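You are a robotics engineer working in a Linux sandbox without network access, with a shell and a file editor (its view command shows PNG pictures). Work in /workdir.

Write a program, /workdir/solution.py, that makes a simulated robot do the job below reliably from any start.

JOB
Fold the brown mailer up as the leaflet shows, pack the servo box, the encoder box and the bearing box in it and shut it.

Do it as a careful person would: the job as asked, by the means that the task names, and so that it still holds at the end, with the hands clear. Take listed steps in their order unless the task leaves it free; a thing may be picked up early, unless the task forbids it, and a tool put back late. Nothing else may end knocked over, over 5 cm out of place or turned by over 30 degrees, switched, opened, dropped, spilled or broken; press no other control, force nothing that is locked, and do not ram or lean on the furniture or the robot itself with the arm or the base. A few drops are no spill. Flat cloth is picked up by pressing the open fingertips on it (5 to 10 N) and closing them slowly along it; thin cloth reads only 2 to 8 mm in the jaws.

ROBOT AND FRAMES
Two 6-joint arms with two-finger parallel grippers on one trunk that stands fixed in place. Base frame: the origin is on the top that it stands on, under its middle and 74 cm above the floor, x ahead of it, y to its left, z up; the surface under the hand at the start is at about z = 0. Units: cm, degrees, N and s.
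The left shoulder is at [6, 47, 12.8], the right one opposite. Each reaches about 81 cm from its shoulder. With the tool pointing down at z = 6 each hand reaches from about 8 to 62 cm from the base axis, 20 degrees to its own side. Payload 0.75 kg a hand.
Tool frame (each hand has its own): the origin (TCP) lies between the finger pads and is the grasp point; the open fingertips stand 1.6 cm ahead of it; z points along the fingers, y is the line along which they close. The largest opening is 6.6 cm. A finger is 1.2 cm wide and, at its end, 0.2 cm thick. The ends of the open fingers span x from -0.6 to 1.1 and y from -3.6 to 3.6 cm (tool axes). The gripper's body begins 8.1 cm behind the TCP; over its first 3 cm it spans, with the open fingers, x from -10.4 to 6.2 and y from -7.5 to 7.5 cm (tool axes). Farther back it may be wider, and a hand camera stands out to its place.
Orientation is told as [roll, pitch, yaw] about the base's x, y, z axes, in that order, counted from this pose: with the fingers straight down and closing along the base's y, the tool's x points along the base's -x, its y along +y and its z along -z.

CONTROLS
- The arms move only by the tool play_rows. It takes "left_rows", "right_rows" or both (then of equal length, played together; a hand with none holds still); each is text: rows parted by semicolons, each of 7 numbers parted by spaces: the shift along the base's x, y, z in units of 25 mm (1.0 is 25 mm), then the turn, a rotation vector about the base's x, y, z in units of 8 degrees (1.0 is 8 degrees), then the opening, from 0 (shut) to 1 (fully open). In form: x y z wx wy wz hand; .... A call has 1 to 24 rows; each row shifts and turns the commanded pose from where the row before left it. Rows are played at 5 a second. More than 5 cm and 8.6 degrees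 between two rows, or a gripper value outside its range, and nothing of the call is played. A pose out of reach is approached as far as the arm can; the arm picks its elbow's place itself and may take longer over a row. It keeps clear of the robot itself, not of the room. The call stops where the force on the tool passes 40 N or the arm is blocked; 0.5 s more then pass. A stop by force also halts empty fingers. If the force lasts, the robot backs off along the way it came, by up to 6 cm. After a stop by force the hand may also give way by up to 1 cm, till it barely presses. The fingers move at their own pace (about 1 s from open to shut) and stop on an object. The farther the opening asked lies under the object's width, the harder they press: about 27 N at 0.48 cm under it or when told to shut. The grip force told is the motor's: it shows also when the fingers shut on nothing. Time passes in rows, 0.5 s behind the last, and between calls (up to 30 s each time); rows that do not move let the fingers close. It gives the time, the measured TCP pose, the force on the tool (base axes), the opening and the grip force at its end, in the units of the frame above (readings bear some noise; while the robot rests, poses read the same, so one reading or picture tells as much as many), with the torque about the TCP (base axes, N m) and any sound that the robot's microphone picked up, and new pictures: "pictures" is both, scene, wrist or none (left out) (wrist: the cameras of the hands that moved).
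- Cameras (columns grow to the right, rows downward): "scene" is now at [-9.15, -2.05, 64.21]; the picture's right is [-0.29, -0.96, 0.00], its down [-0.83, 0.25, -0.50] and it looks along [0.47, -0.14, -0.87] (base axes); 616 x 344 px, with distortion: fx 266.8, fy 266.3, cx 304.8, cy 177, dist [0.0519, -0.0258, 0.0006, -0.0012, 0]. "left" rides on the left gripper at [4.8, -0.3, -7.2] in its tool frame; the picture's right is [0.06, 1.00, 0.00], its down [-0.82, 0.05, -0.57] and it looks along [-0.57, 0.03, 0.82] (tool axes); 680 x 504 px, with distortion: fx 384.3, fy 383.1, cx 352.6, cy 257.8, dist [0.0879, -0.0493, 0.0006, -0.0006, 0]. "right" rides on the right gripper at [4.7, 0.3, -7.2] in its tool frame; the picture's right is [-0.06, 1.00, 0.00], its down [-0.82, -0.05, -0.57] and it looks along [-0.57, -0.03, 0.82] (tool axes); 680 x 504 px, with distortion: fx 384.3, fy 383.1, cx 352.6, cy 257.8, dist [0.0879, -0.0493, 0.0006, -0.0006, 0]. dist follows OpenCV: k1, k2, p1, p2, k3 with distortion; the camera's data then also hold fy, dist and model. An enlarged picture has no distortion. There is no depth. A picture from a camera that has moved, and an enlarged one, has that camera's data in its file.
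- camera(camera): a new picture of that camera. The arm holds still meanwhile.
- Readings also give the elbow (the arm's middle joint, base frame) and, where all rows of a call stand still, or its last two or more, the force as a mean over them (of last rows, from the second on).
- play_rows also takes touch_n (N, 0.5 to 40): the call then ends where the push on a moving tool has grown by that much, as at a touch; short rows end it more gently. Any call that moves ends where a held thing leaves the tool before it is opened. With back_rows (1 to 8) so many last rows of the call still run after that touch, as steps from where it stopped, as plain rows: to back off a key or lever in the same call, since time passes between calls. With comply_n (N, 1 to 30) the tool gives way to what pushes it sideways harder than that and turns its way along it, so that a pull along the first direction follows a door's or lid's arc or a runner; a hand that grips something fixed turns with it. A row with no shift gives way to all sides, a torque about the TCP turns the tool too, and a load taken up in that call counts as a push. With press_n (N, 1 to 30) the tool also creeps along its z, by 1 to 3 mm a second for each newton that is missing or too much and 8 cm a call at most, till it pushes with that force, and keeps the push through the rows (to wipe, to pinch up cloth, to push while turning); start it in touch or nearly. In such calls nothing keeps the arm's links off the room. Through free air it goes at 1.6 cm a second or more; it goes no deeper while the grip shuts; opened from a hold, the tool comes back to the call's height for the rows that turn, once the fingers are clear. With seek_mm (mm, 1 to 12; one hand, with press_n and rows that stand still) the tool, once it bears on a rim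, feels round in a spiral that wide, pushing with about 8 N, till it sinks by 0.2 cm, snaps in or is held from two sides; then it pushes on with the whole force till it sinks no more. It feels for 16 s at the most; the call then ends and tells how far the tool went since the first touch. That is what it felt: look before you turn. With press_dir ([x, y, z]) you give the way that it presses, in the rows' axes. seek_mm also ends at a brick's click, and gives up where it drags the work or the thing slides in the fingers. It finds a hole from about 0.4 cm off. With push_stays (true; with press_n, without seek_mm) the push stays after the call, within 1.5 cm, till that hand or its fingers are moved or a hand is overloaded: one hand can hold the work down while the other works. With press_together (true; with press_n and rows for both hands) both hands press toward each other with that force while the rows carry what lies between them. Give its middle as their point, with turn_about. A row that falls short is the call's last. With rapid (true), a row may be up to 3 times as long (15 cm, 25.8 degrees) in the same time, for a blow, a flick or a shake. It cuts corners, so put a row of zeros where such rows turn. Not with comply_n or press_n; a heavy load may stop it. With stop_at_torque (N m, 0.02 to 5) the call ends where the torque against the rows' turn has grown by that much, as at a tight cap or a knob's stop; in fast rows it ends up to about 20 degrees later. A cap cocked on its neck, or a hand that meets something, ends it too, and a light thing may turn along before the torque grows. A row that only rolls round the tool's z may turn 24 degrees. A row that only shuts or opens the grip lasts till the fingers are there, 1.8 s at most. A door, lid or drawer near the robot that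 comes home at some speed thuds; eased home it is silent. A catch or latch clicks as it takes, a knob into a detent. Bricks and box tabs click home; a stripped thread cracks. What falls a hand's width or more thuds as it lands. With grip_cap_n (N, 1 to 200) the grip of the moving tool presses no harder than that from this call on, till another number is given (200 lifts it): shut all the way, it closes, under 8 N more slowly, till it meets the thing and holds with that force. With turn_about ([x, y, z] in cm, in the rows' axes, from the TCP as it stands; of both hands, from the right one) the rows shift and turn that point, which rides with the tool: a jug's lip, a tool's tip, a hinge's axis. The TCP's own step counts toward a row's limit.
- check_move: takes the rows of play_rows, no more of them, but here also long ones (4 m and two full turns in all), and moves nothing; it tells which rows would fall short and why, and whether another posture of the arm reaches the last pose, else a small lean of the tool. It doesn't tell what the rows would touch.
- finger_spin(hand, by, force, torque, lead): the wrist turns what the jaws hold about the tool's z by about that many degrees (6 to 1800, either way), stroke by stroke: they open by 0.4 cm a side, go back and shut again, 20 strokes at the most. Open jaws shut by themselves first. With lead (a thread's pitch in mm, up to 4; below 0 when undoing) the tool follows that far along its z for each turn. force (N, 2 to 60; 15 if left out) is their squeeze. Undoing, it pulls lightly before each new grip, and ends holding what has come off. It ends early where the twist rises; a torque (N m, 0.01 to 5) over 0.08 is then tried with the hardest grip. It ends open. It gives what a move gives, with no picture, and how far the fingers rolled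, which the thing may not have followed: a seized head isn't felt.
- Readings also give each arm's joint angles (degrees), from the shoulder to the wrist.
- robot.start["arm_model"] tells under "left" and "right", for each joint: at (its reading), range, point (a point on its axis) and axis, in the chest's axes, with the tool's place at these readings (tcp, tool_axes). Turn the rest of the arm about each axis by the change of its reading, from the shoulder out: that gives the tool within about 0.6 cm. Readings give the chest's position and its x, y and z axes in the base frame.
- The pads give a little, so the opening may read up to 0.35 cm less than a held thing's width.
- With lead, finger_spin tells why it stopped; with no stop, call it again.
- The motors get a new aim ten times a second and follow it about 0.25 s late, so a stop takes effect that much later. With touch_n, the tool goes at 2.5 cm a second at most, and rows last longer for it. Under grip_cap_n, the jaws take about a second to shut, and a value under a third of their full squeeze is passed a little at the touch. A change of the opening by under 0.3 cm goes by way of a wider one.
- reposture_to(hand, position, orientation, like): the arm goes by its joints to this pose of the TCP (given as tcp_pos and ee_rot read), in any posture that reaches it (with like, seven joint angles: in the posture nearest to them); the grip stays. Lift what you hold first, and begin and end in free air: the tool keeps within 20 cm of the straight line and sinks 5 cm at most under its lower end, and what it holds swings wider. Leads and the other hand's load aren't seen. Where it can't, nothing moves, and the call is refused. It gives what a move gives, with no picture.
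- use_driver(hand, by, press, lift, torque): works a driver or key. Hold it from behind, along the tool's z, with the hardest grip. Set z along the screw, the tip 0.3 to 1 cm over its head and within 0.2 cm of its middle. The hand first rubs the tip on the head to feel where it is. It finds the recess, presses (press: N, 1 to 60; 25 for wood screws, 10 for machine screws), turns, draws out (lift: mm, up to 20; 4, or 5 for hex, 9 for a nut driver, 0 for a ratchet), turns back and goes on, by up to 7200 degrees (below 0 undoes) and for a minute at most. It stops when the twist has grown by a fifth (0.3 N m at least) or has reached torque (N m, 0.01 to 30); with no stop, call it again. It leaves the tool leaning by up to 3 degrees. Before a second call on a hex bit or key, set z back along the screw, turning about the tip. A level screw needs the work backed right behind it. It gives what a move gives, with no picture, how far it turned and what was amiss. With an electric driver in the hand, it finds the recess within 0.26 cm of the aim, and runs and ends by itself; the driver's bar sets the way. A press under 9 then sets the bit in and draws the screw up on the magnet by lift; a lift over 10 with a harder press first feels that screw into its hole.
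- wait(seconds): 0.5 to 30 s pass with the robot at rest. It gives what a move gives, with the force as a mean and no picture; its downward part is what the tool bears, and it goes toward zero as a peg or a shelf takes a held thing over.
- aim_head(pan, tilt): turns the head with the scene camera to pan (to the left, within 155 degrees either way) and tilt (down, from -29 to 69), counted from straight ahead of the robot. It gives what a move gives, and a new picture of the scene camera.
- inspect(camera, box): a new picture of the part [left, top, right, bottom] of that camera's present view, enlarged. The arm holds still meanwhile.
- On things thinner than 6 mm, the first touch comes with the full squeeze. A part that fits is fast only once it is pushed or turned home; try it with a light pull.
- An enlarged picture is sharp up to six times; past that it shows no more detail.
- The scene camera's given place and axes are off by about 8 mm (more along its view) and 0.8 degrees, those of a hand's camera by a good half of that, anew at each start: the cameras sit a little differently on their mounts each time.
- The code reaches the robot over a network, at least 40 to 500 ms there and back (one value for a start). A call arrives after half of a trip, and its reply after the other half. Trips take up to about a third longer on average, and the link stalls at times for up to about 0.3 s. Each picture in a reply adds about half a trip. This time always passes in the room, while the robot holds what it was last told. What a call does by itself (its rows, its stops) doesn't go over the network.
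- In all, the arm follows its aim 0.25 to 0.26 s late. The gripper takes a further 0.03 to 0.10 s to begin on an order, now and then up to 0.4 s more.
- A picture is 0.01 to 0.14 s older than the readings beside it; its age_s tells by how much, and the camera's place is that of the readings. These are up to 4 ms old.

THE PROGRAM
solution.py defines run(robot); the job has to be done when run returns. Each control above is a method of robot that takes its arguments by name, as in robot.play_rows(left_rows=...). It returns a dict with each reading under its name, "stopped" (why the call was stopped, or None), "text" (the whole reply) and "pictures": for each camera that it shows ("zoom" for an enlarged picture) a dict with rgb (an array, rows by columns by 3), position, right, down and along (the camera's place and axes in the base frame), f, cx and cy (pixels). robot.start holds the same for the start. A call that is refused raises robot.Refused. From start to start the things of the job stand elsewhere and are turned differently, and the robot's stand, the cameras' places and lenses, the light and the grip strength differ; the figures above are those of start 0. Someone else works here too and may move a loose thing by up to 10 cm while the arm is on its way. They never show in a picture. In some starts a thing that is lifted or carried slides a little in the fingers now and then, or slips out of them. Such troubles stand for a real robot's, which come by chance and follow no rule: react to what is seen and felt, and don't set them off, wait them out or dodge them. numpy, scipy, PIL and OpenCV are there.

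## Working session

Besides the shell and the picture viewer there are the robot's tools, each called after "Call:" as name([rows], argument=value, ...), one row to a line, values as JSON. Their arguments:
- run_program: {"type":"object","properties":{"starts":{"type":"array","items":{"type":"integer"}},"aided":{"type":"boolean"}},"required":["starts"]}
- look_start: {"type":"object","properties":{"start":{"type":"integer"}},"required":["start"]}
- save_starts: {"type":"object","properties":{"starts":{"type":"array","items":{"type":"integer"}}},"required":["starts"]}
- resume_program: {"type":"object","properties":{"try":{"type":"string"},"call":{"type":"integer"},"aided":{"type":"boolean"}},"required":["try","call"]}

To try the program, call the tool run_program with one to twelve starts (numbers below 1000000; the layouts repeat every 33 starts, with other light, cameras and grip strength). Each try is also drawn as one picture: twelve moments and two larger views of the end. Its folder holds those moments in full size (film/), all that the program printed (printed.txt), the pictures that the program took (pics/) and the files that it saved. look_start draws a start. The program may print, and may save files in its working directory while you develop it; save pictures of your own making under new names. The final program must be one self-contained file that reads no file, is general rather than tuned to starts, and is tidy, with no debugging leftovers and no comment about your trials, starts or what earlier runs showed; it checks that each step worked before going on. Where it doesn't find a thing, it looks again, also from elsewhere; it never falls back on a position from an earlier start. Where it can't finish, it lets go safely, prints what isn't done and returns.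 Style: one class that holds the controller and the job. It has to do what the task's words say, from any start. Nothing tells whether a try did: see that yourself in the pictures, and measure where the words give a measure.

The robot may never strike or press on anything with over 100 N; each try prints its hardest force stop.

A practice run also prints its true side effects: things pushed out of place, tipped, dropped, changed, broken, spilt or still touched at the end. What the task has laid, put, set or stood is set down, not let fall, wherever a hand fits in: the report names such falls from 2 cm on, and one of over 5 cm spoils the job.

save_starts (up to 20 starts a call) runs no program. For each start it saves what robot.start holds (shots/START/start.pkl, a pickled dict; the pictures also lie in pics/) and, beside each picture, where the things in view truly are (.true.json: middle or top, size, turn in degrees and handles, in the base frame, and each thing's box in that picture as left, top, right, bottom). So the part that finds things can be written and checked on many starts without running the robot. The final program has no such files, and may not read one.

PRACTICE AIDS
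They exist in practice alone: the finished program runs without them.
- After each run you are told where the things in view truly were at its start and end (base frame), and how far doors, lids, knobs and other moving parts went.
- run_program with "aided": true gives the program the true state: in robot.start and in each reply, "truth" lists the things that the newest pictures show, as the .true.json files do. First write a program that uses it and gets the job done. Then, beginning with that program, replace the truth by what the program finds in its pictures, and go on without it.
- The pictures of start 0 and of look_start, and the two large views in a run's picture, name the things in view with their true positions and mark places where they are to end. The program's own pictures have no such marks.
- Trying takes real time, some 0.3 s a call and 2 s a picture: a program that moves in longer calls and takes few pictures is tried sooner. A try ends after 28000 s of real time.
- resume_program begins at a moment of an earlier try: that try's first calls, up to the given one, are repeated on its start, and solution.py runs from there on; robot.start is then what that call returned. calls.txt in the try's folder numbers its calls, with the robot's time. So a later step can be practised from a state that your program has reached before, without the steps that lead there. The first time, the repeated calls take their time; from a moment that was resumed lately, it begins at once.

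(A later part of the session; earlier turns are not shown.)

View /workdir/view/p.png

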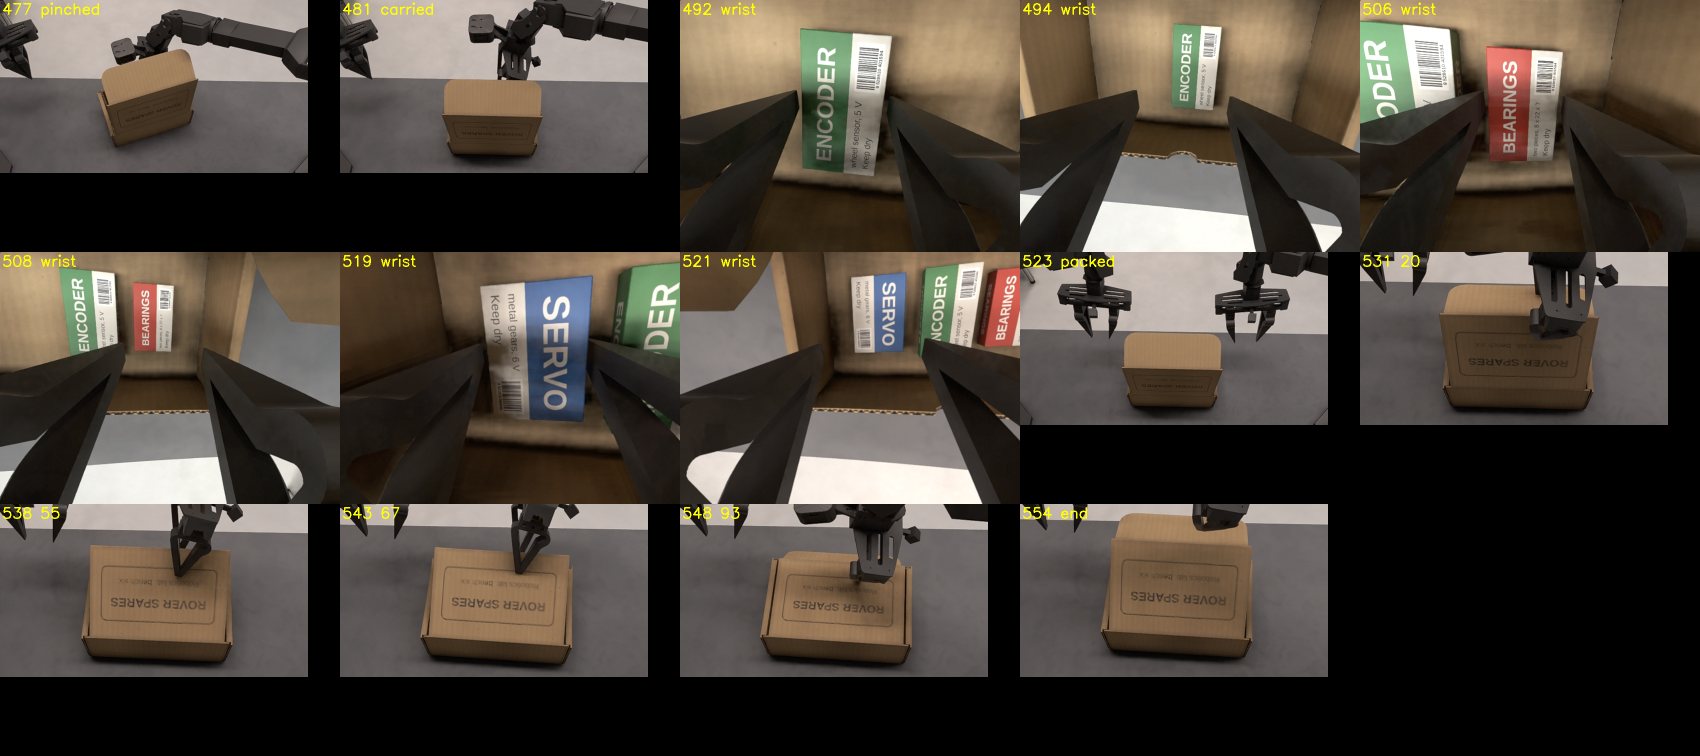

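```bash
cd /workdir; ls; ls src dev tools; wc -l src/* dev/* tools/*
```

```text
dev
pics
runs
shots
solution.py
src
start0
tools
view
dev:
base.py
common.py
devjob.py
e1.py
e10.py
e11.py
e12.py
e13.py
e14.py
e15.py
e16.py
e17.py
e18.py
e19.py
e2.py
e20.py
e21.py
e22.py
e23.py
e24.py
e25.py
e26.py
e27.py
e28.py
e29.py
e3.py
e30.py
e31.py
e32.py
e33.py
e4.py
e5.py
e6.py
e7.py
e8.py
e9.py
kin.py
model.py

src:
00_head.py
10_model.py
20_motion.py

tools:
build.py
calfit.py
calls.py
camfit.py
clear.py
dry.py
fitarm.py
fitkp.py
geo.py
leaf.py
opt.py
pics.py
tr.py
vis.py
where.py
   112 src/00_head.py
    87 src/10_model.py
   212 src/20_motion.py
    72 dev/base.py
   192 dev/common.py
   107 dev/devjob.py
    14 dev/e1.py
    20 dev/e10.py
    19 dev/e11.py
    16 dev/e12.py
    22 dev/e13.py
    16 dev/e14.py
    13 dev/e15.py
    32 dev/e16.py
    21 dev/e17.py
    31 dev/e18.py
    22 dev/e19.py
    25 dev/e2.py
    32 dev/e20.py
    19 dev/e21.py
    33 dev/e22.py
    11 dev/e23.py
    27 dev/e24.py
    14 dev/e25.py
    10 dev/e26.py
    12 dev/e27.py
    12 dev/e28.py
    13 dev/e29.py
    20 dev/e3.py
    13 dev/e30.py
    11 dev/e31.py
    12 dev/e32.py
    11 dev/e33.py
    26 dev/e4.py
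    28 dev/e5.py
    28 dev/e6.py
    18 dev/e7.py
    35 dev/e8.py
    14 dev/e9.py
    32 dev/kin.py
    18 dev/model.py
     5 tools/build.py
    17 tools/calfit.py
     8 tools/calls.py
    55 tools/camfit.py
    66 tools/clear.py
    42 tools/dry.py
    38 tools/fitarm.py
    42 tools/fitkp.py
    24 tools/geo.py
    18 tools/leaf.py
    62 tools/opt.py
     9 tools/pics.py
     7 tools/tr.py
    24 tools/vis.py
     8 tools/where.py
  1907 total
```

```bash
cd /workdir; cat src/00_head.py src/10_model.py
```

```text
"""Folds a roll-end mailer from its flat blank, packs three small boxes in it and shuts it.

Units are cm and degrees. The mailer's own frame has its origin in the middle of the floor,
x toward the front wall (the one with the notch) and z up.
"""
from types import SimpleNamespace

import cv2
import numpy as np
from scipy.optimize import least_squares
from scipy.spatial.distance import cdist
from scipy.spatial.transform import Rotation

HANDS = ("left", "right")
OTHER = {"left": "right", "right": "left"}
JOINTS = [0, 1, 3, 4, 5, 6]
FULL_OPENING = 6.6
TIP = 1.6
X, Y, Z = np.eye(3)
MAST, BASE = 4.0, 9.0
REACH_PER_DEGREE = np.array([0.8, 0.8, 0.7, 0.3, 0.4, 0.2])
FOLDED = np.array([180, 180, 160, 180, 180, 180])

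# How far each joint trails its aim: dead band, its growth with the weight's torque, and sag.
DEAD_BAND = np.array([0.2, 0.42, 0.45, 0.32, 0.3, 0.32])
DEAD_BAND_PER_NM = np.array([0, 0.12, 0, 0, 0, 0])
SAG_PER_NM = np.array([0, 0.22, 0.08, 0.66, 0.3, 0])


class Failure(Exception):
    """A step did not work and cannot be made good."""


def vec(*values):
    return np.array(values, float)


def unit(v):
    v = np.asarray(v, float)
    return v / np.linalg.norm(v)


def cos(degrees):
    return np.cos(np.radians(degrees))


def sin(degrees):
    return np.sin(np.radians(degrees))


def skew(v):
    return np.array([[0, -v[2], v[1]], [v[2], 0, -v[0]], [-v[1], v[0], 0]])


def turn(axis, degrees):
    """Rotation matrix about a unit axis."""
    k = skew(axis)
    return np.eye(3) + sin(degrees) * k + (1 - cos(degrees)) * k @ k


def from_rotvec(degrees):
    return Rotation.from_rotvec(degrees, degrees=True).as_matrix()


def to_rotvec(matrix):
    return Rotation.from_matrix(matrix).as_rotvec(degrees=True)


def tool_axes(along, closing):
    """Tool orientation with the fingers along one direction and closing along another."""
    z = unit(along)
    y = unit(closing - z * np.dot(closing, z))
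    return np.column_stack([np.cross(y, z), y, z])


def read_axes(roll_pitch_yaw):
    return Rotation.from_euler("xyz", roll_pitch_yaw, degrees=True).as_matrix() @ np.diag([-1.0, 1, -1])


def forward(arm, q):
    """TCP, tool axes, joint points and joint axes of an arm at the joint angles q."""
    rot, shift = np.eye(3), np.zeros(3)
    points, axes = np.empty((6, 3)), np.empty((6, 3))
    for i in range(6):
        points[i], axes[i] = rot @ arm.points[i] + shift, rot @ arm.axes[i]
        rot = rot @ turn(arm.axes[i], q[i] - arm.at[i])
        shift = points[i] - rot @ arm.points[i]
    return rot @ arm.tcp + shift, rot @ arm.tool, points, axes


def inverse(arm, tcp, tool, q):
    """Joint angles near q that bring the TCP to a pose, and what is left of the error."""
    q = np.array(q, float)
    for _ in range(40):
        place, rot, points, axes = forward(arm, q)
        error = np.r_[tcp - place, 20 * np.radians(to_rotvec(tool @ rot.T))]
        if np.linalg.norm(error) < 2e-3:
            break
        jac = np.vstack([np.cross(axes, place - points).T, 20 * axes.T])
        step = np.degrees(jac.T @ np.linalg.solve(jac @ jac.T + 0.01 * np.eye(6), error))
        q += step / max(1, np.abs(step).max() / 20)
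    return q, np.linalg.norm(error)


def weight_torque(arm, q):
    """Torque (N m) of the arm's own weight about each joint."""
    tcp, tool, points, axes = forward(arm, q)
    torque = np.zeros(6)
    for centre, mass, count in ((points[2], 0.8, 2), (points[4], 0.6, 3), (tcp - 12 * tool[:, 2], 0.7, 6)):
        lever = centre - points[:count]
        torque[:count] += 0.0981 * mass * (lever[:, 0] * axes[:count, 1] - lever[:, 1] * axes[:count, 0])
    return torque
CARD = 0.3
WALL_X, EAR_Y, SIDE_Y, TOP_Y, INNER_Y, END_Y = 6.65, 10.5, 10.82, 18.15, 18.81, 25.9
FRONT_X, LID_X, TUCK_X, WING_Y = 13.9, -14.0, -26.85, 9.67
SIDES = {"left": 1, "right": -1}


def blank_panels():
    """The panels of the flat blank: parent, a point of the crease, the way out from it, and outline."""
    def mirrored(half):
        return half + [(x, -y) for x, y in half[::-1]]

    def across(half):
        return half + [(-x, y) for x, y in half[::-1]]

    notch = [(FRONT_X - 1.05 * cos(a), 1.05 * sin(a)) for a in (15, 50, 90)]
    panels = {
        "floor": (None, (0, 0), (1, 0), mirrored([(WALL_X, SIDE_Y), (-WALL_X, SIDE_Y)])),
        "front": ("floor", (WALL_X, 0), (1, 0), mirrored(notch + [(FRONT_X, EAR_Y), (WALL_X, EAR_Y)])),
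        "back": ("floor", (-WALL_X, 0), (-1, 0), mirrored([(-WALL_X, EAR_Y), (LID_X, EAR_Y)])),
        "lid": ("back", (LID_X, 0), (-1, 0), mirrored([(LID_X, WING_Y), (TUCK_X, WING_Y)])),
        "tuck": ("lid", (TUCK_X, 0), (-1, 0),
                 mirrored([(TUCK_X, 9.25), (-31.6, 9.25), (-32.6, 8.98), (-33.33, 8.25), (-33.6, 7.25)]))}
    ear = [(13.72, EAR_Y), (13.55, 14.25), (12.15, 16.75), (7.35, 16.75), (6.95, 16.35), (6.95, EAR_Y)]
    wing = [(-14.2, WING_Y), (-14.4, 11.2), (-15.3, 12.6), (-17.0, 14.2), (-19.9, 16.1), (-24.2, 16.1), (-26.3, WING_Y)]
    tabs = [(6.35, INNER_Y), (6.1, END_Y), (4.75, END_Y), (4.6, 26.15), (2.4, 26.15), (2.25, END_Y)]
    for side, sign in SIDES.items():
        for name, parent, crease, outline in (
                ("front ear", "front", EAR_Y, ear), ("back ear", "back", EAR_Y, [(-x, y) for x, y in ear]),
                ("wing", "lid", WING_Y, wing), ("outer", "floor", SIDE_Y, across([(6.8, SIDE_Y), (6.8, TOP_Y)])),
                ("top", f"{side} outer", TOP_Y, across([(6.35, TOP_Y), (6.35, INNER_Y)])),
                ("inner", f"{side} top", INNER_Y, across(tabs))):
            panels[f"{side} {name}"] = (parent, (0, sign * crease), (0, sign), [(x, sign * y) for x, y in outline])
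    return {name: SimpleNamespace(parent=parent, crease=vec(*crease, 0), axis=np.cross(vec(*way, 0), Z),
                                  outline=np.array(outline, float))
            for name, (parent, crease, way, outline) in panels.items()}


PANELS = blank_panels()


def panel_pose(state, name):
    """Rotation and shift that take a panel's middle plane from the flat blank to where it is.

    A state holds the floor's place under "x", "y" and "yaw", and each crease's angle under its panel's name.
    """
    panel = PANELS[name]
    if panel.parent is None:
        return turn(Z, state["yaw"]), vec(state["x"], state["y"], CARD / 2)
    rot, shift = panel_pose(state, panel.parent)
    folded = rot @ turn(panel.axis, state[name])
    return folded, shift + (rot - folded) @ panel.crease


def on_panel(state, name, x, y, inside=0.0):
    """Base-frame place of a point of the flat blank, a given distance to the inside of its panel."""
    rot, shift = panel_pose(state, name)
    return shift + rot @ vec(x, y, inside)


def leaning(shaft, housing):
    """Tool axes with the wrist in one direction from the fingertips and the bulky housing toward another."""
    return tool_axes(-unit(shaft), np.cross(shaft, housing))




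def hand_spheres():
    """Spheres that cover a hand: place in tool axes from the fingertips, radius, and share of the opening."""
    spheres = [(4.7, 0, -10.2, 1.5, 0), (-9.5, 0, -12.6, 2.3, 0), (-9.7, 0, -14.8, 2.4, 0), (-6, 0, -14, 2.2, 0)]
    spheres += [(-0.5, 0, -back, 3.6, 0) for back in (14, 17.5, 21.5)]
    for x in (-1, 1):
        spheres += [(1.3 * x, y, -11, 1.6, 0) for y in np.linspace(-6.3, 6.3, 6)]
        spheres += [(x * (0.4 + 0.12 * back), y * (0.1 + 0.2 * back), -back, 0.2 + 0.12 * back, y / 2)
                    for y in (-1, 1) for back in (0.2, 1.2, 2.4, 3.8, 5.4, 7.2, 9)]
    return np.array(spheres)


HAND = hand_spheres()
LOAD = np.array([(x, y, -0.3, 1.4, 0) for x in (-2.4, 0, 2.4) for y in (-1.1, 1.1)])


def arm_spheres(arm, q, opening):
    """Centres and radii of spheres that cover an arm from its fingertips up to its elbow."""
    tcp, tool, points, _ = forward(arm, q + arm.offsets)
    spheres = np.vstack([HAND, LOAD]) if arm.loaded else HAND
    centres = tcp + (spheres[:, :3] + np.outer(spheres[:, 4], opening * Y) + TIP * Z) @ tool.T
    return np.vstack([centres, np.linspace(points[4], points[2], 7)[1:]]), np.r_[spheres[:, 3], [3.5] * 6]
```

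```bash
cd /workdir; cat src/20_motion.py dev/devjob.py
```

```text
class MailerJob:
    """The controller of both arms and the job that it does with them."""

    def __init__(self, robot):
        self.robot = robot
        self.reply = robot.start
        self.arms = {hand: self.describe_arm(hand) for hand in HANDS}
        self.edge = 40.0

    # ---------------------------------------------------------------- readings

    def describe_arm(self, hand):
        start = self.robot.start
        model, chest = start["arm_model"][hand], np.array(start["chest position"])
        axes = np.array(model["axis"])[JOINTS]
        arm = SimpleNamespace(
            at=np.array(model["at"])[JOINTS], limits=np.array(model["range"])[JOINTS],
            points=np.array(model["point"])[JOINTS] + chest, axes=axes / np.linalg.norm(axes, axis=1)[:, None],
            tcp=np.array(model["tcp"]) + chest, tool=Rotation.from_matrix(np.array(model["tool_axes"]).T).as_matrix(),
            offsets=np.zeros(6), mount=np.zeros(6), opening=start[hand + "_opening"], trust=0.0, loaded=False)
        arm.q = arm.at.copy()
        arm.aim = arm.q - SAG_PER_NM * weight_torque(arm, arm.q)
        arm.asked = min(arm.opening, FULL_OPENING)
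        arm.goal = arm.q.copy()
        return arm

    def call(self, name, **args):
        """Calls a control and takes in the readings that come back."""
        reply = getattr(self.robot, name)(**args)
        if "left_tcp_pos" in reply:
            self.reply = reply
            for hand, arm in self.arms.items():
                q = np.array(reply[hand + "_joint angles"])[JOINTS]
                exact, _ = inverse(arm, np.array(reply[hand + "_tcp_pos"]), read_axes(reply[hand + "_ee_rot"]), q)
                arm.q = exact if np.abs(exact - q).max() < 0.5 else q
                arm.opening = reply[hand + "_opening"]
        return reply

    def pose(self, hand):
        """Where the middle of the fingertips truly is, and the tool's axes."""
        arm = self.arms[hand]
        tcp, tool = forward(arm, arm.q + arm.offsets)[:2]
        return tcp + TIP * tool[:, 2], tool

    def goal(self, hand):
        """The fingertips' pose that the last move was meant to end in."""
        arm = self.arms[hand]
        tcp, tool = forward(arm, arm.goal + arm.offsets)[:2]
        return tcp + TIP * tool[:, 2], tool

    # ---------------------------------------------------------------- motion

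    def line(self, hand, poses, step=2.5):
        """Joint path (with openings) along straight lines through poses (tip, axes, opening)."""
        arm = self.arms[hand]
        (tip, tool), opening, q = self.goal(hand), arm.asked, arm.goal + arm.offsets
        path = []
        for pose in poses:
            to_tip, to_tool, to_opening = (tuple(pose) + (None, None))[:3]
            to_tip = tip if to_tip is None else np.asarray(to_tip, float)
            to_tool = tool if to_tool is None else to_tool
            opening = opening if to_opening is None else to_opening
            swing = to_rotvec(to_tool @ tool.T)
            count = int(np.ceil(max(np.linalg.norm(to_tip - tip) / step, np.linalg.norm(swing) / 5, 1e-9)))
            for share in np.arange(1, count + 1) / count:
                axes = from_rotvec(swing * share) @ tool
                q, error = inverse(arm, tip + (to_tip - tip) * share - TIP * axes[:, 2], axes, q)
                if error > 0.3 or np.any(np.abs(q - arm.offsets - arm.limits.mean(1)) > np.ptp(arm.limits, axis=1) / 2):
                    raise Failure(f"the {hand} hand cannot reach {np.round(to_tip, 1)}")
                path.append((q - arm.offsets, opening))
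            tip, tool = to_tip, to_tool
        return path

    def posture(self, hand, tip, tool, bend=1):
        """Joint angles that bring the fingertips to a pose, with the wrist bent down (1) or up (-1)."""
        arm = self.arms[hand]
        for roll in (0, 90, -90):
            q, error = inverse(arm, tip - TIP * tool[:, 2], tool, arm.at * vec(1, 1, 1, 0, 1, 0) + vec(0, 0, 0, roll, 0, 0))
            if sin(q[4]) * bend < 0:
                q[3:] = q[3] + 180, -q[4], q[5] + 180
            q = (q - arm.offsets + 180) % 360 - 180
            if error < 0.05 and np.all((arm.limits[:, 0] < q) & (q < arm.limits[:, 1])):
                return q
        raise Failure(f"the {hand} hand cannot reach {np.round(tip, 1)}")

    def swing(self, hand, corners, opening):
        """Joint path on which all joints turn evenly from one set of angles to the next."""
        arm, path = self.arms[hand], []
        for start, end in zip(corners, corners[1:]):
            poses = [forward(arm, q)[:2] for q in np.linspace(start, end, 11)]
            pace = max(max(np.linalg.norm(b[0] - a[0]) / 3.5, np.linalg.norm(to_rotvec(b[1] @ a[1].T)) / 6.5)
                       for a, b in zip(poses, poses[1:]))
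            count = int(np.ceil(max(10 * pace, np.abs(end - start).max() / 9, 1)))
            path += [(q, opening) for q in np.linspace(start, end, count + 1)[1:]]
        return path

    def room(self, hand, opening):
        """A function that tells how far an arm at given joint angles is from everything else."""
        arm, other = self.arms[hand], self.arms[OTHER[hand]]
        poses = [panel_pose(self.state, name) for name in PANELS]
        rots, shifts = np.array([pose[0] for pose in poses]), np.array([pose[1] for pose in poses])
        lows, highs = (np.array([np.r_[pick(panel.outline, axis=0), 0] for panel in PANELS.values()])[:, None]
                       for pick in (np.min, np.max))
        others, other_radii = arm_spheres(other, other.q, other.opening)

        def clearance(q):
            centres, radii = arm_spheres(arm, q, opening)
            local = (centres - shifts[:, None]) @ rots
            card = np.linalg.norm(local - np.clip(local, lows, highs), axis=2).min(0) - CARD / 2
            table = np.hypot(np.maximum(centres[:, 0] - self.edge, 0), np.maximum(centres[:, 2] - 1, 0))
            mast = np.hypot(centres[:, 0], centres[:, 1]) - MAST
            base = np.linalg.norm(centres - arm.points[1] * vec(1, 1, 0.3), axis=1) - BASE
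            hands = (cdist(centres, others) - other_radii).min(1)
            return (np.min([card, table, mast, base, hands], axis=0) - radii).min()
        return clearance

    def route(self, hand, end, opening):
        """Corners of a short way by the joints to the given angles that keeps clear of everything."""
        arm = self.arms[hand]
        start, clearance = arm.goal, self.room(hand, max(opening, arm.opening))
        ends = [(q, clearance(q)) for q in (start, end)]

        def length(corners):
            return np.linalg.norm(np.diff(corners, axis=0) * REACH_PER_DEGREE, axis=1).sum()

        def is_clear(a, b):
            count = int(length([a, b]) / 1.2) + 2
            for share in (0.5 + 0.618 * np.arange(count)) % 1:
                q = a + (b - a) * share
                needed = min([1.6] + [gap - 0.15 + 0.1 * length([q, at]) for at, gap in ends])
                if clearance(q) < needed or q[4] * np.sign(end[4]) < min(12, abs(start[4]), abs(end[4])):
                    return False
            return True

        random = np.random.default_rng(0)
        low, high = arm.limits[:, 0] + 3, np.minimum(arm.limits[:, 1] - 3, FOLDED)
        ways = [[start, end]]
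        for spread in np.linspace(4, 30, 500):
            detour = spread * (random.normal(size=6) * vec(0.8, 0.6, 0.9, 0.6, 0.6, 0.6) - vec(0, 0.5, 0, 0, 0, 0))
            shares = random.choice([[0, 1], [0, 0], [1, 1], [0.5, 0.5], [0.2, 0.8]])
            ways.append([start, *(np.clip(start + (end - start) * share + detour, low, high) for share in set(shares)), end])
            ways[-1][1:-1] = sorted(ways[-1][1:-1], key=lambda q: length([start, q]))
        for corners in sorted(ways, key=length):
            if all(is_clear(a, b) for a, b in zip(corners, corners[1:])):
                return corners
        raise Failure(f"the {hand} hand finds no free way")

    def rows(self, arm, path):
        """Rows that make the arm follow a joint path, with its lag and sag made up for."""
        tcp, tool = forward(arm, arm.aim)[:2]
        last, rows = arm.q, []
        torque = weight_torque(arm, last)
        side = np.clip((arm.aim + SAG_PER_NM * torque - last) / (DEAD_BAND + DEAD_BAND_PER_NM * abs(torque)), -1, 1)
        for q, opening in path:
            torque = weight_torque(arm, q)
            side = np.clip(side + (q - last) / 0.06, -1, 1)
            aim = q + side * (DEAD_BAND + DEAD_BAND_PER_NM * abs(torque)) - SAG_PER_NM * torque
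            to_tcp, to_tool = forward(arm, aim)[:2]
            shift, swing = to_tcp - tcp, to_rotvec(to_tool @ tool.T)
            excess = max(1, np.linalg.norm(shift) / 4.9, np.linalg.norm(swing) / 8.5)
            shift, swing = shift / excess, swing / excess
            tcp, tool, last = tcp + shift, from_rotvec(swing) @ tool, q
            rows.append(" ".join(f"{v:.4f}" for v in (*shift / 2.5, *swing / 8, opening / FULL_OPENING)))
        arm.aim = inverse(arm, tcp, tool, aim)[0]
        arm.goal, arm.asked = path[-1]
        return ";".join(rows)

    def play(self, paths, free=False, **options):
        """Plays joint paths, one for each hand named. Tells whether they ran to their end."""
        length = max(len(path) for path in paths.values())
        paths = {hand: path + path[-1:] * (length - len(path)) for hand, path in paths.items()}
        for first in range(0, length, 24):
            before = {hand: self.arms[hand].q for hand in paths}
            rows = {hand + "_rows": self.rows(self.arms[hand], path[first:first + 24]) for hand, path in paths.items()}
            reply = self.call("play_rows", **rows, **options)
            if reply["stopped"]:
                for hand in HANDS:
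                    self.rest(hand)
                return False
            for hand in paths:
                arm = self.arms[hand]
                if free or any(key.startswith(hand + " hand out of reach") for key in reply):
                    moved = np.abs(arm.q - before[hand]) > 0.3
                    arm.aim += np.where(moved, (arm.q - arm.goal) * (1 - 0.7 * arm.trust), 0)
                    arm.trust = max(arm.trust, float(moved[:3].all()))
        return True

    def rest(self, hand):
        """Takes the place where an arm has come to rest as its goal."""
        arm = self.arms[hand]
        arm.aim = arm.q - SAG_PER_NM * weight_torque(arm, arm.q)
        arm.goal, arm.trust = arm.q.copy(), 0.0

    def go(self, hand, tip, tool, opening=None, bend=1):
        """Moves through free air to a pose. The wrist bends over to its other side far from everything."""
        arm = self.arms[hand]
        end = self.posture(hand, np.asarray(tip, float), tool, bend)
        opening = arm.asked if opening is None else opening
        if end[4] * arm.q[4] < 0:
            before, after = (vec(25, -10, 115, 0, 35 * side, 0) for side in (-bend, bend))
            self.play({hand: self.swing(hand, self.route(hand, before, opening), opening)}, free=True)
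            tcp, axes = forward(arm, after)[:2]
            angles = Rotation.from_matrix(axes @ np.diag([-1.0, 1, -1])).as_euler("xyz", degrees=True)
            self.call("reposture_to", hand=hand, position=tcp.tolist(), orientation=angles.tolist(),
                      like=np.insert(after, 2, 0).tolist())
            arm.aim, arm.goal, arm.trust = after, arm.q.copy(), 0.0
        return self.play({hand: self.swing(hand, self.route(hand, end, opening), opening)}, free=True)

    def move(self, hand, *poses, step=2.5, free=False, **options):
        return self.play({hand: self.line(hand, poses, step)}, free, **options)


import pickle, os, copy, glob
np.set_printoptions(precision=2, suppress=True, linewidth=200)
class DevJob(MailerJob):
    tag = ''
    def __init__(self, robot, resume=None):
        if resume:
            old = pickle.load(open(glob.glob(f'/workdir/runs/{resume[0]}*')[0] + '/log.pkl', 'rb'))[:resume[1] + 1]
            last = [l for l in old if 'scene' in (l.get('pictures') or {})][-1]
            self.log = [l if l is last or l is old[0] else dict(l, pictures={}) for l in old]
            if 'state' in old[-1]: self.__dict__.update(copy.deepcopy(old[-1]['state']))
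            else:
                self.log0 = old[0]; MailerJob.__init__(self, SimpleNamespace(start=old[0]))
                l = [l for l in old if 'left_tcp_pos' in l][-1]
                for h, a in self.arms.items():
                    a.q = np.array(l[h + '_joint angles'])[JOINTS]; a.goal = a.q.copy(); a.aim = a.q - SAG_PER_NM * weight_torque(a, a.q); a.asked = a.opening = max(0, min(6.6, l[h + '_opening']))
            self.robot = robot; self.edge = getattr(self,'edge',39.1)
            for a in self.arms.values(): a.loaded = getattr(a,'loaded',False)
        else:
            self.log = [dict(robot.start, tag='start', call='start')]
            super().__init__(robot)
    def snap(self):
        st = {k: v for k, v in self.__dict__.items() if k not in ('robot', 'log', 'log0', 'reply')}
        st['reply'] = {k: v for k, v in self.reply.items() if k not in ('pictures', 'text')}
        self.log[-1]['state'] = copy.deepcopy(st)
    def call(self, name, **args):
        r = super().call(name, **args)
        self.log.append(dict(r, tag=self.tag, call=name, args=args, q={h: a.q + a.offsets for h, a in self.arms.items()}, goal={h: a.goal + a.offsets for h, a in self.arms.items()}))
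        if r.get('stopped'): print('STOP', len(self.log) - 1, r['stopped'][:95])
        for k in r:
            if 'sound' in k or 'hear' in k: print('  SOUND', len(self.log) - 1, k, r[k])
        self.snap()
        return r
    def play(self, *a, **k):
        ok = super().play(*a, **k); self.snap(); return ok
    def save(self): pickle.dump(self.log, open('log.pkl', 'wb'))
    def show(self, h, tag=''):
        p, R = self.pose(h); g, G = self.goal(h)
        print(tag, h[0], 'goal', g, 'err', p - g, 'rot', round(float(np.linalg.norm(to_rotvec(R @ G.T))), 1), 'F', np.round(self.reply[h + '_force']), 'op', self.arms[h].opening)
    def zoom(self, P, half=70, tag=''):
        c = [l['pictures']['scene'] for l in self.log if 'scene' in (l.get('pictures') or {})][-1]
        d = np.asarray(P, float) - c['position']; u = c['cx'] + c['f'] * (d @ c['right']) / (d @ c['along']); v = c['cy'] + c['f'] * (d @ c['down']) / (d @ c['along'])
        hw, hh = half, half * 344 / 616; u = min(max(u, hw), 616 - hw); v = min(max(v, hh), 344 - hh)
        self.tag = tag
        r = self.call('inspect', camera='scene', box=[int(u - hw), int(v - hh), int(u + hw), int(v + hh)]); self.tag = ''
        self.tell(r, tag); return r
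    def tell(self, r, tag=''):
        A = {t['name'][13:].replace('right ', 'R').replace('left ', 'L').replace(' wall', '').replace(' ', ''): round(t['now']) for t in r.get('truth', []) if 'now' in t}
        M = [(t['centre'], t['yaw'], t['tilt']) for t in r.get('truth', []) if t['name'] == 'brown mailer']
        print('  #%d' % (len(self.log) - 1), tag, ' '.join(f'{k}={v}' for k, v in A.items() if v), *M)
    def locate(self, r=None, tag=None):
        """mailer state from the truth"""
        self.tag = tag or ''; r = r or self.call('inspect', camera='scene', box=[158, 30, 458, 198]); self.tag = ''
        if not hasattr(self, 'state'): self.state = dict.fromkeys(PANELS, 0.0)
        for t in r['truth']:
            if t['name'] == 'brown mailer': self.state.update(x=t['centre'][0], y=t['centre'][1], yaw=t['yaw'] - 90)
            elif 'now' in t:
                n = t['name'][13:].replace('lid wing', 'wing').replace('wall top', 'top').replace(' wall', '').replace('tuck flap', 'tuck')
                n = n.replace('left', 'R').replace('right', 'left').replace('R', 'right')
                if n in PANELS: self.state[n] = t['now']
                else: print('??', n)
        if tag is not None: self.tell(r, tag)
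        self.snap(); return r
    def tell(self, r, tag=''):
        A = {t['name'][13:].replace('right ', 'L').replace('left ', 'R').replace(' wall', '').replace(' ', ''): round(t['now']) for t in r.get('truth', []) if 'now' in t}
        M = [(t['centre'], t['yaw'], t['tilt']) for t in r.get('truth', []) if t['name'] == 'brown mailer']
        print('  #%d' % (len(self.log) - 1), tag, ' '.join(f'{k}={v}' for k, v in sorted(A.items()) if v), *M)
    def W(self, *p): return vec(self.state['x'], self.state['y'], 0) + self.D(*p)
    def D(self, *p): return turn(Z, self.state['yaw']) @ vec(*p)
    def hold(self, h, p, shaft, housing, depth=0.9, via=7):
        R = leaning(self.D(*shaft), self.D(*housing)); low = 0.6 * abs(R[2, 0]) + 0.2 * abs(R[2, 1]); p = self.W(*p, CARD + low)
        self.go(h, p + via * Z, R, 0); self.move(h, (p + 1.0 * Z,), free=True); self.move(h, (p - depth * Z,), step=0.4)
    def press(self, h, p, shaft, housing, n=12, via=7, stay=True, op=0):
        R = leaning(self.D(*shaft), self.D(*housing)); low = 0.6 * abs(R[2, 0]) + 0.2 * abs(R[2, 1]); p = self.W(*p, CARD + low)
        self.go(h, p + via * Z, R, op); self.move(h, (p + 0.8 * Z,), free=True)
        self.move(h, (p,), *[(p,)] * 4, step=0.4, press_n=n, press_dir=[0, 0, -1], push_stays=stay)
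    def drag(self, h, x, y, yaw=0, at=(-1.5, 0), via=4, lean=0.35, op=0):
        sg = SIDES[h]; self.press(h, at, (0.1, sg * lean, 1), (1, 0, 0), 12, via, False, op)
        tip, R = self.goal(h); T = turn(Z, yaw - self.state['yaw']); to = vec(x, y, 0) + T @ (tip - self.W(0, 0, 0))
        self.move(h, (to, T @ R), step=0.5, press_n=12, press_dir=[0, 0, -1]); self.move(h, (to,), (to,), (to,), (to,), press_n=1, press_dir=[0, 0, -1]); self.show(h)
        self.rise(h, 5); self.locate(tag='dragged')
    def unpress(self, h, dz=1.5):
        self.move(h, *[(None,)] * 6, press_n=1, press_dir=[0, 0, -1]); self.rest(h); self.move(h, (self.pose(h)[0] + dz * Z,), step=0.5, free=True); self.show(h, 'unpressed')
    def force(self, h, *poses, **o):
        """move, going on after a stop that is not one by force"""
        for k in range(3):
            if self.move(h, *poses, **o) or 'left the tool' not in self.reply['stopped']: return
            here = self.pose(h)[0]; k = int(np.argmin([np.linalg.norm(p[0] - here) for p in poses])); poses = poses[min(k + 1, len(poses) - 1):]
    def both(self, L, R, step=2.5, **o):
        """poses for both hands, kept in step pose by pose"""
        paths = {h: [] for h in HANDS}; keep = {h: (a.goal, a.asked) for h, a in self.arms.items()}
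        for l, r in zip(L, R):
            n = max(len(self.line(h, [p], step)) for h, p in (('left', l), ('right', r)))
            for h, p in (('left', l), ('right', r)):
                a = self.arms[h]; end = self.line(h, [p], step)[-1]
                paths[h] += [(a.goal + (end[0] - a.goal) * k / n, end[1]) for k in range(1, n + 1)]; a.goal, a.asked = end
        for h, a in self.arms.items(): a.goal, a.asked = keep[h]
        return self.play(paths, **o)
    def rise(self, h, dz=8, d=(0, 0, 0)):
        p = self.goal(h)[0]; self.move(h, (p + Z,), (p + dz * Z + vec(*d),), free=True)
def start1(d):
    d.arms['left'].offsets=vec(.06,.26,-.1,-.72,.45,.95); d.arms['right'].offsets=vec(1.18,.36,-.07,-3.24,-.42,.67)
def arc(d,hx,sg,r,a,y,o=0.5):
    """tip outside a panel hinged at x=hx that opens toward sg*x"""
    return d.W(hx+sg*(r*cos(a)+o*sin(a)),y,CARD/2+r*sin(a)-o*cos(a))
def thing(r,name): return [t for t in r['truth'] if t['name']==name][0]
```

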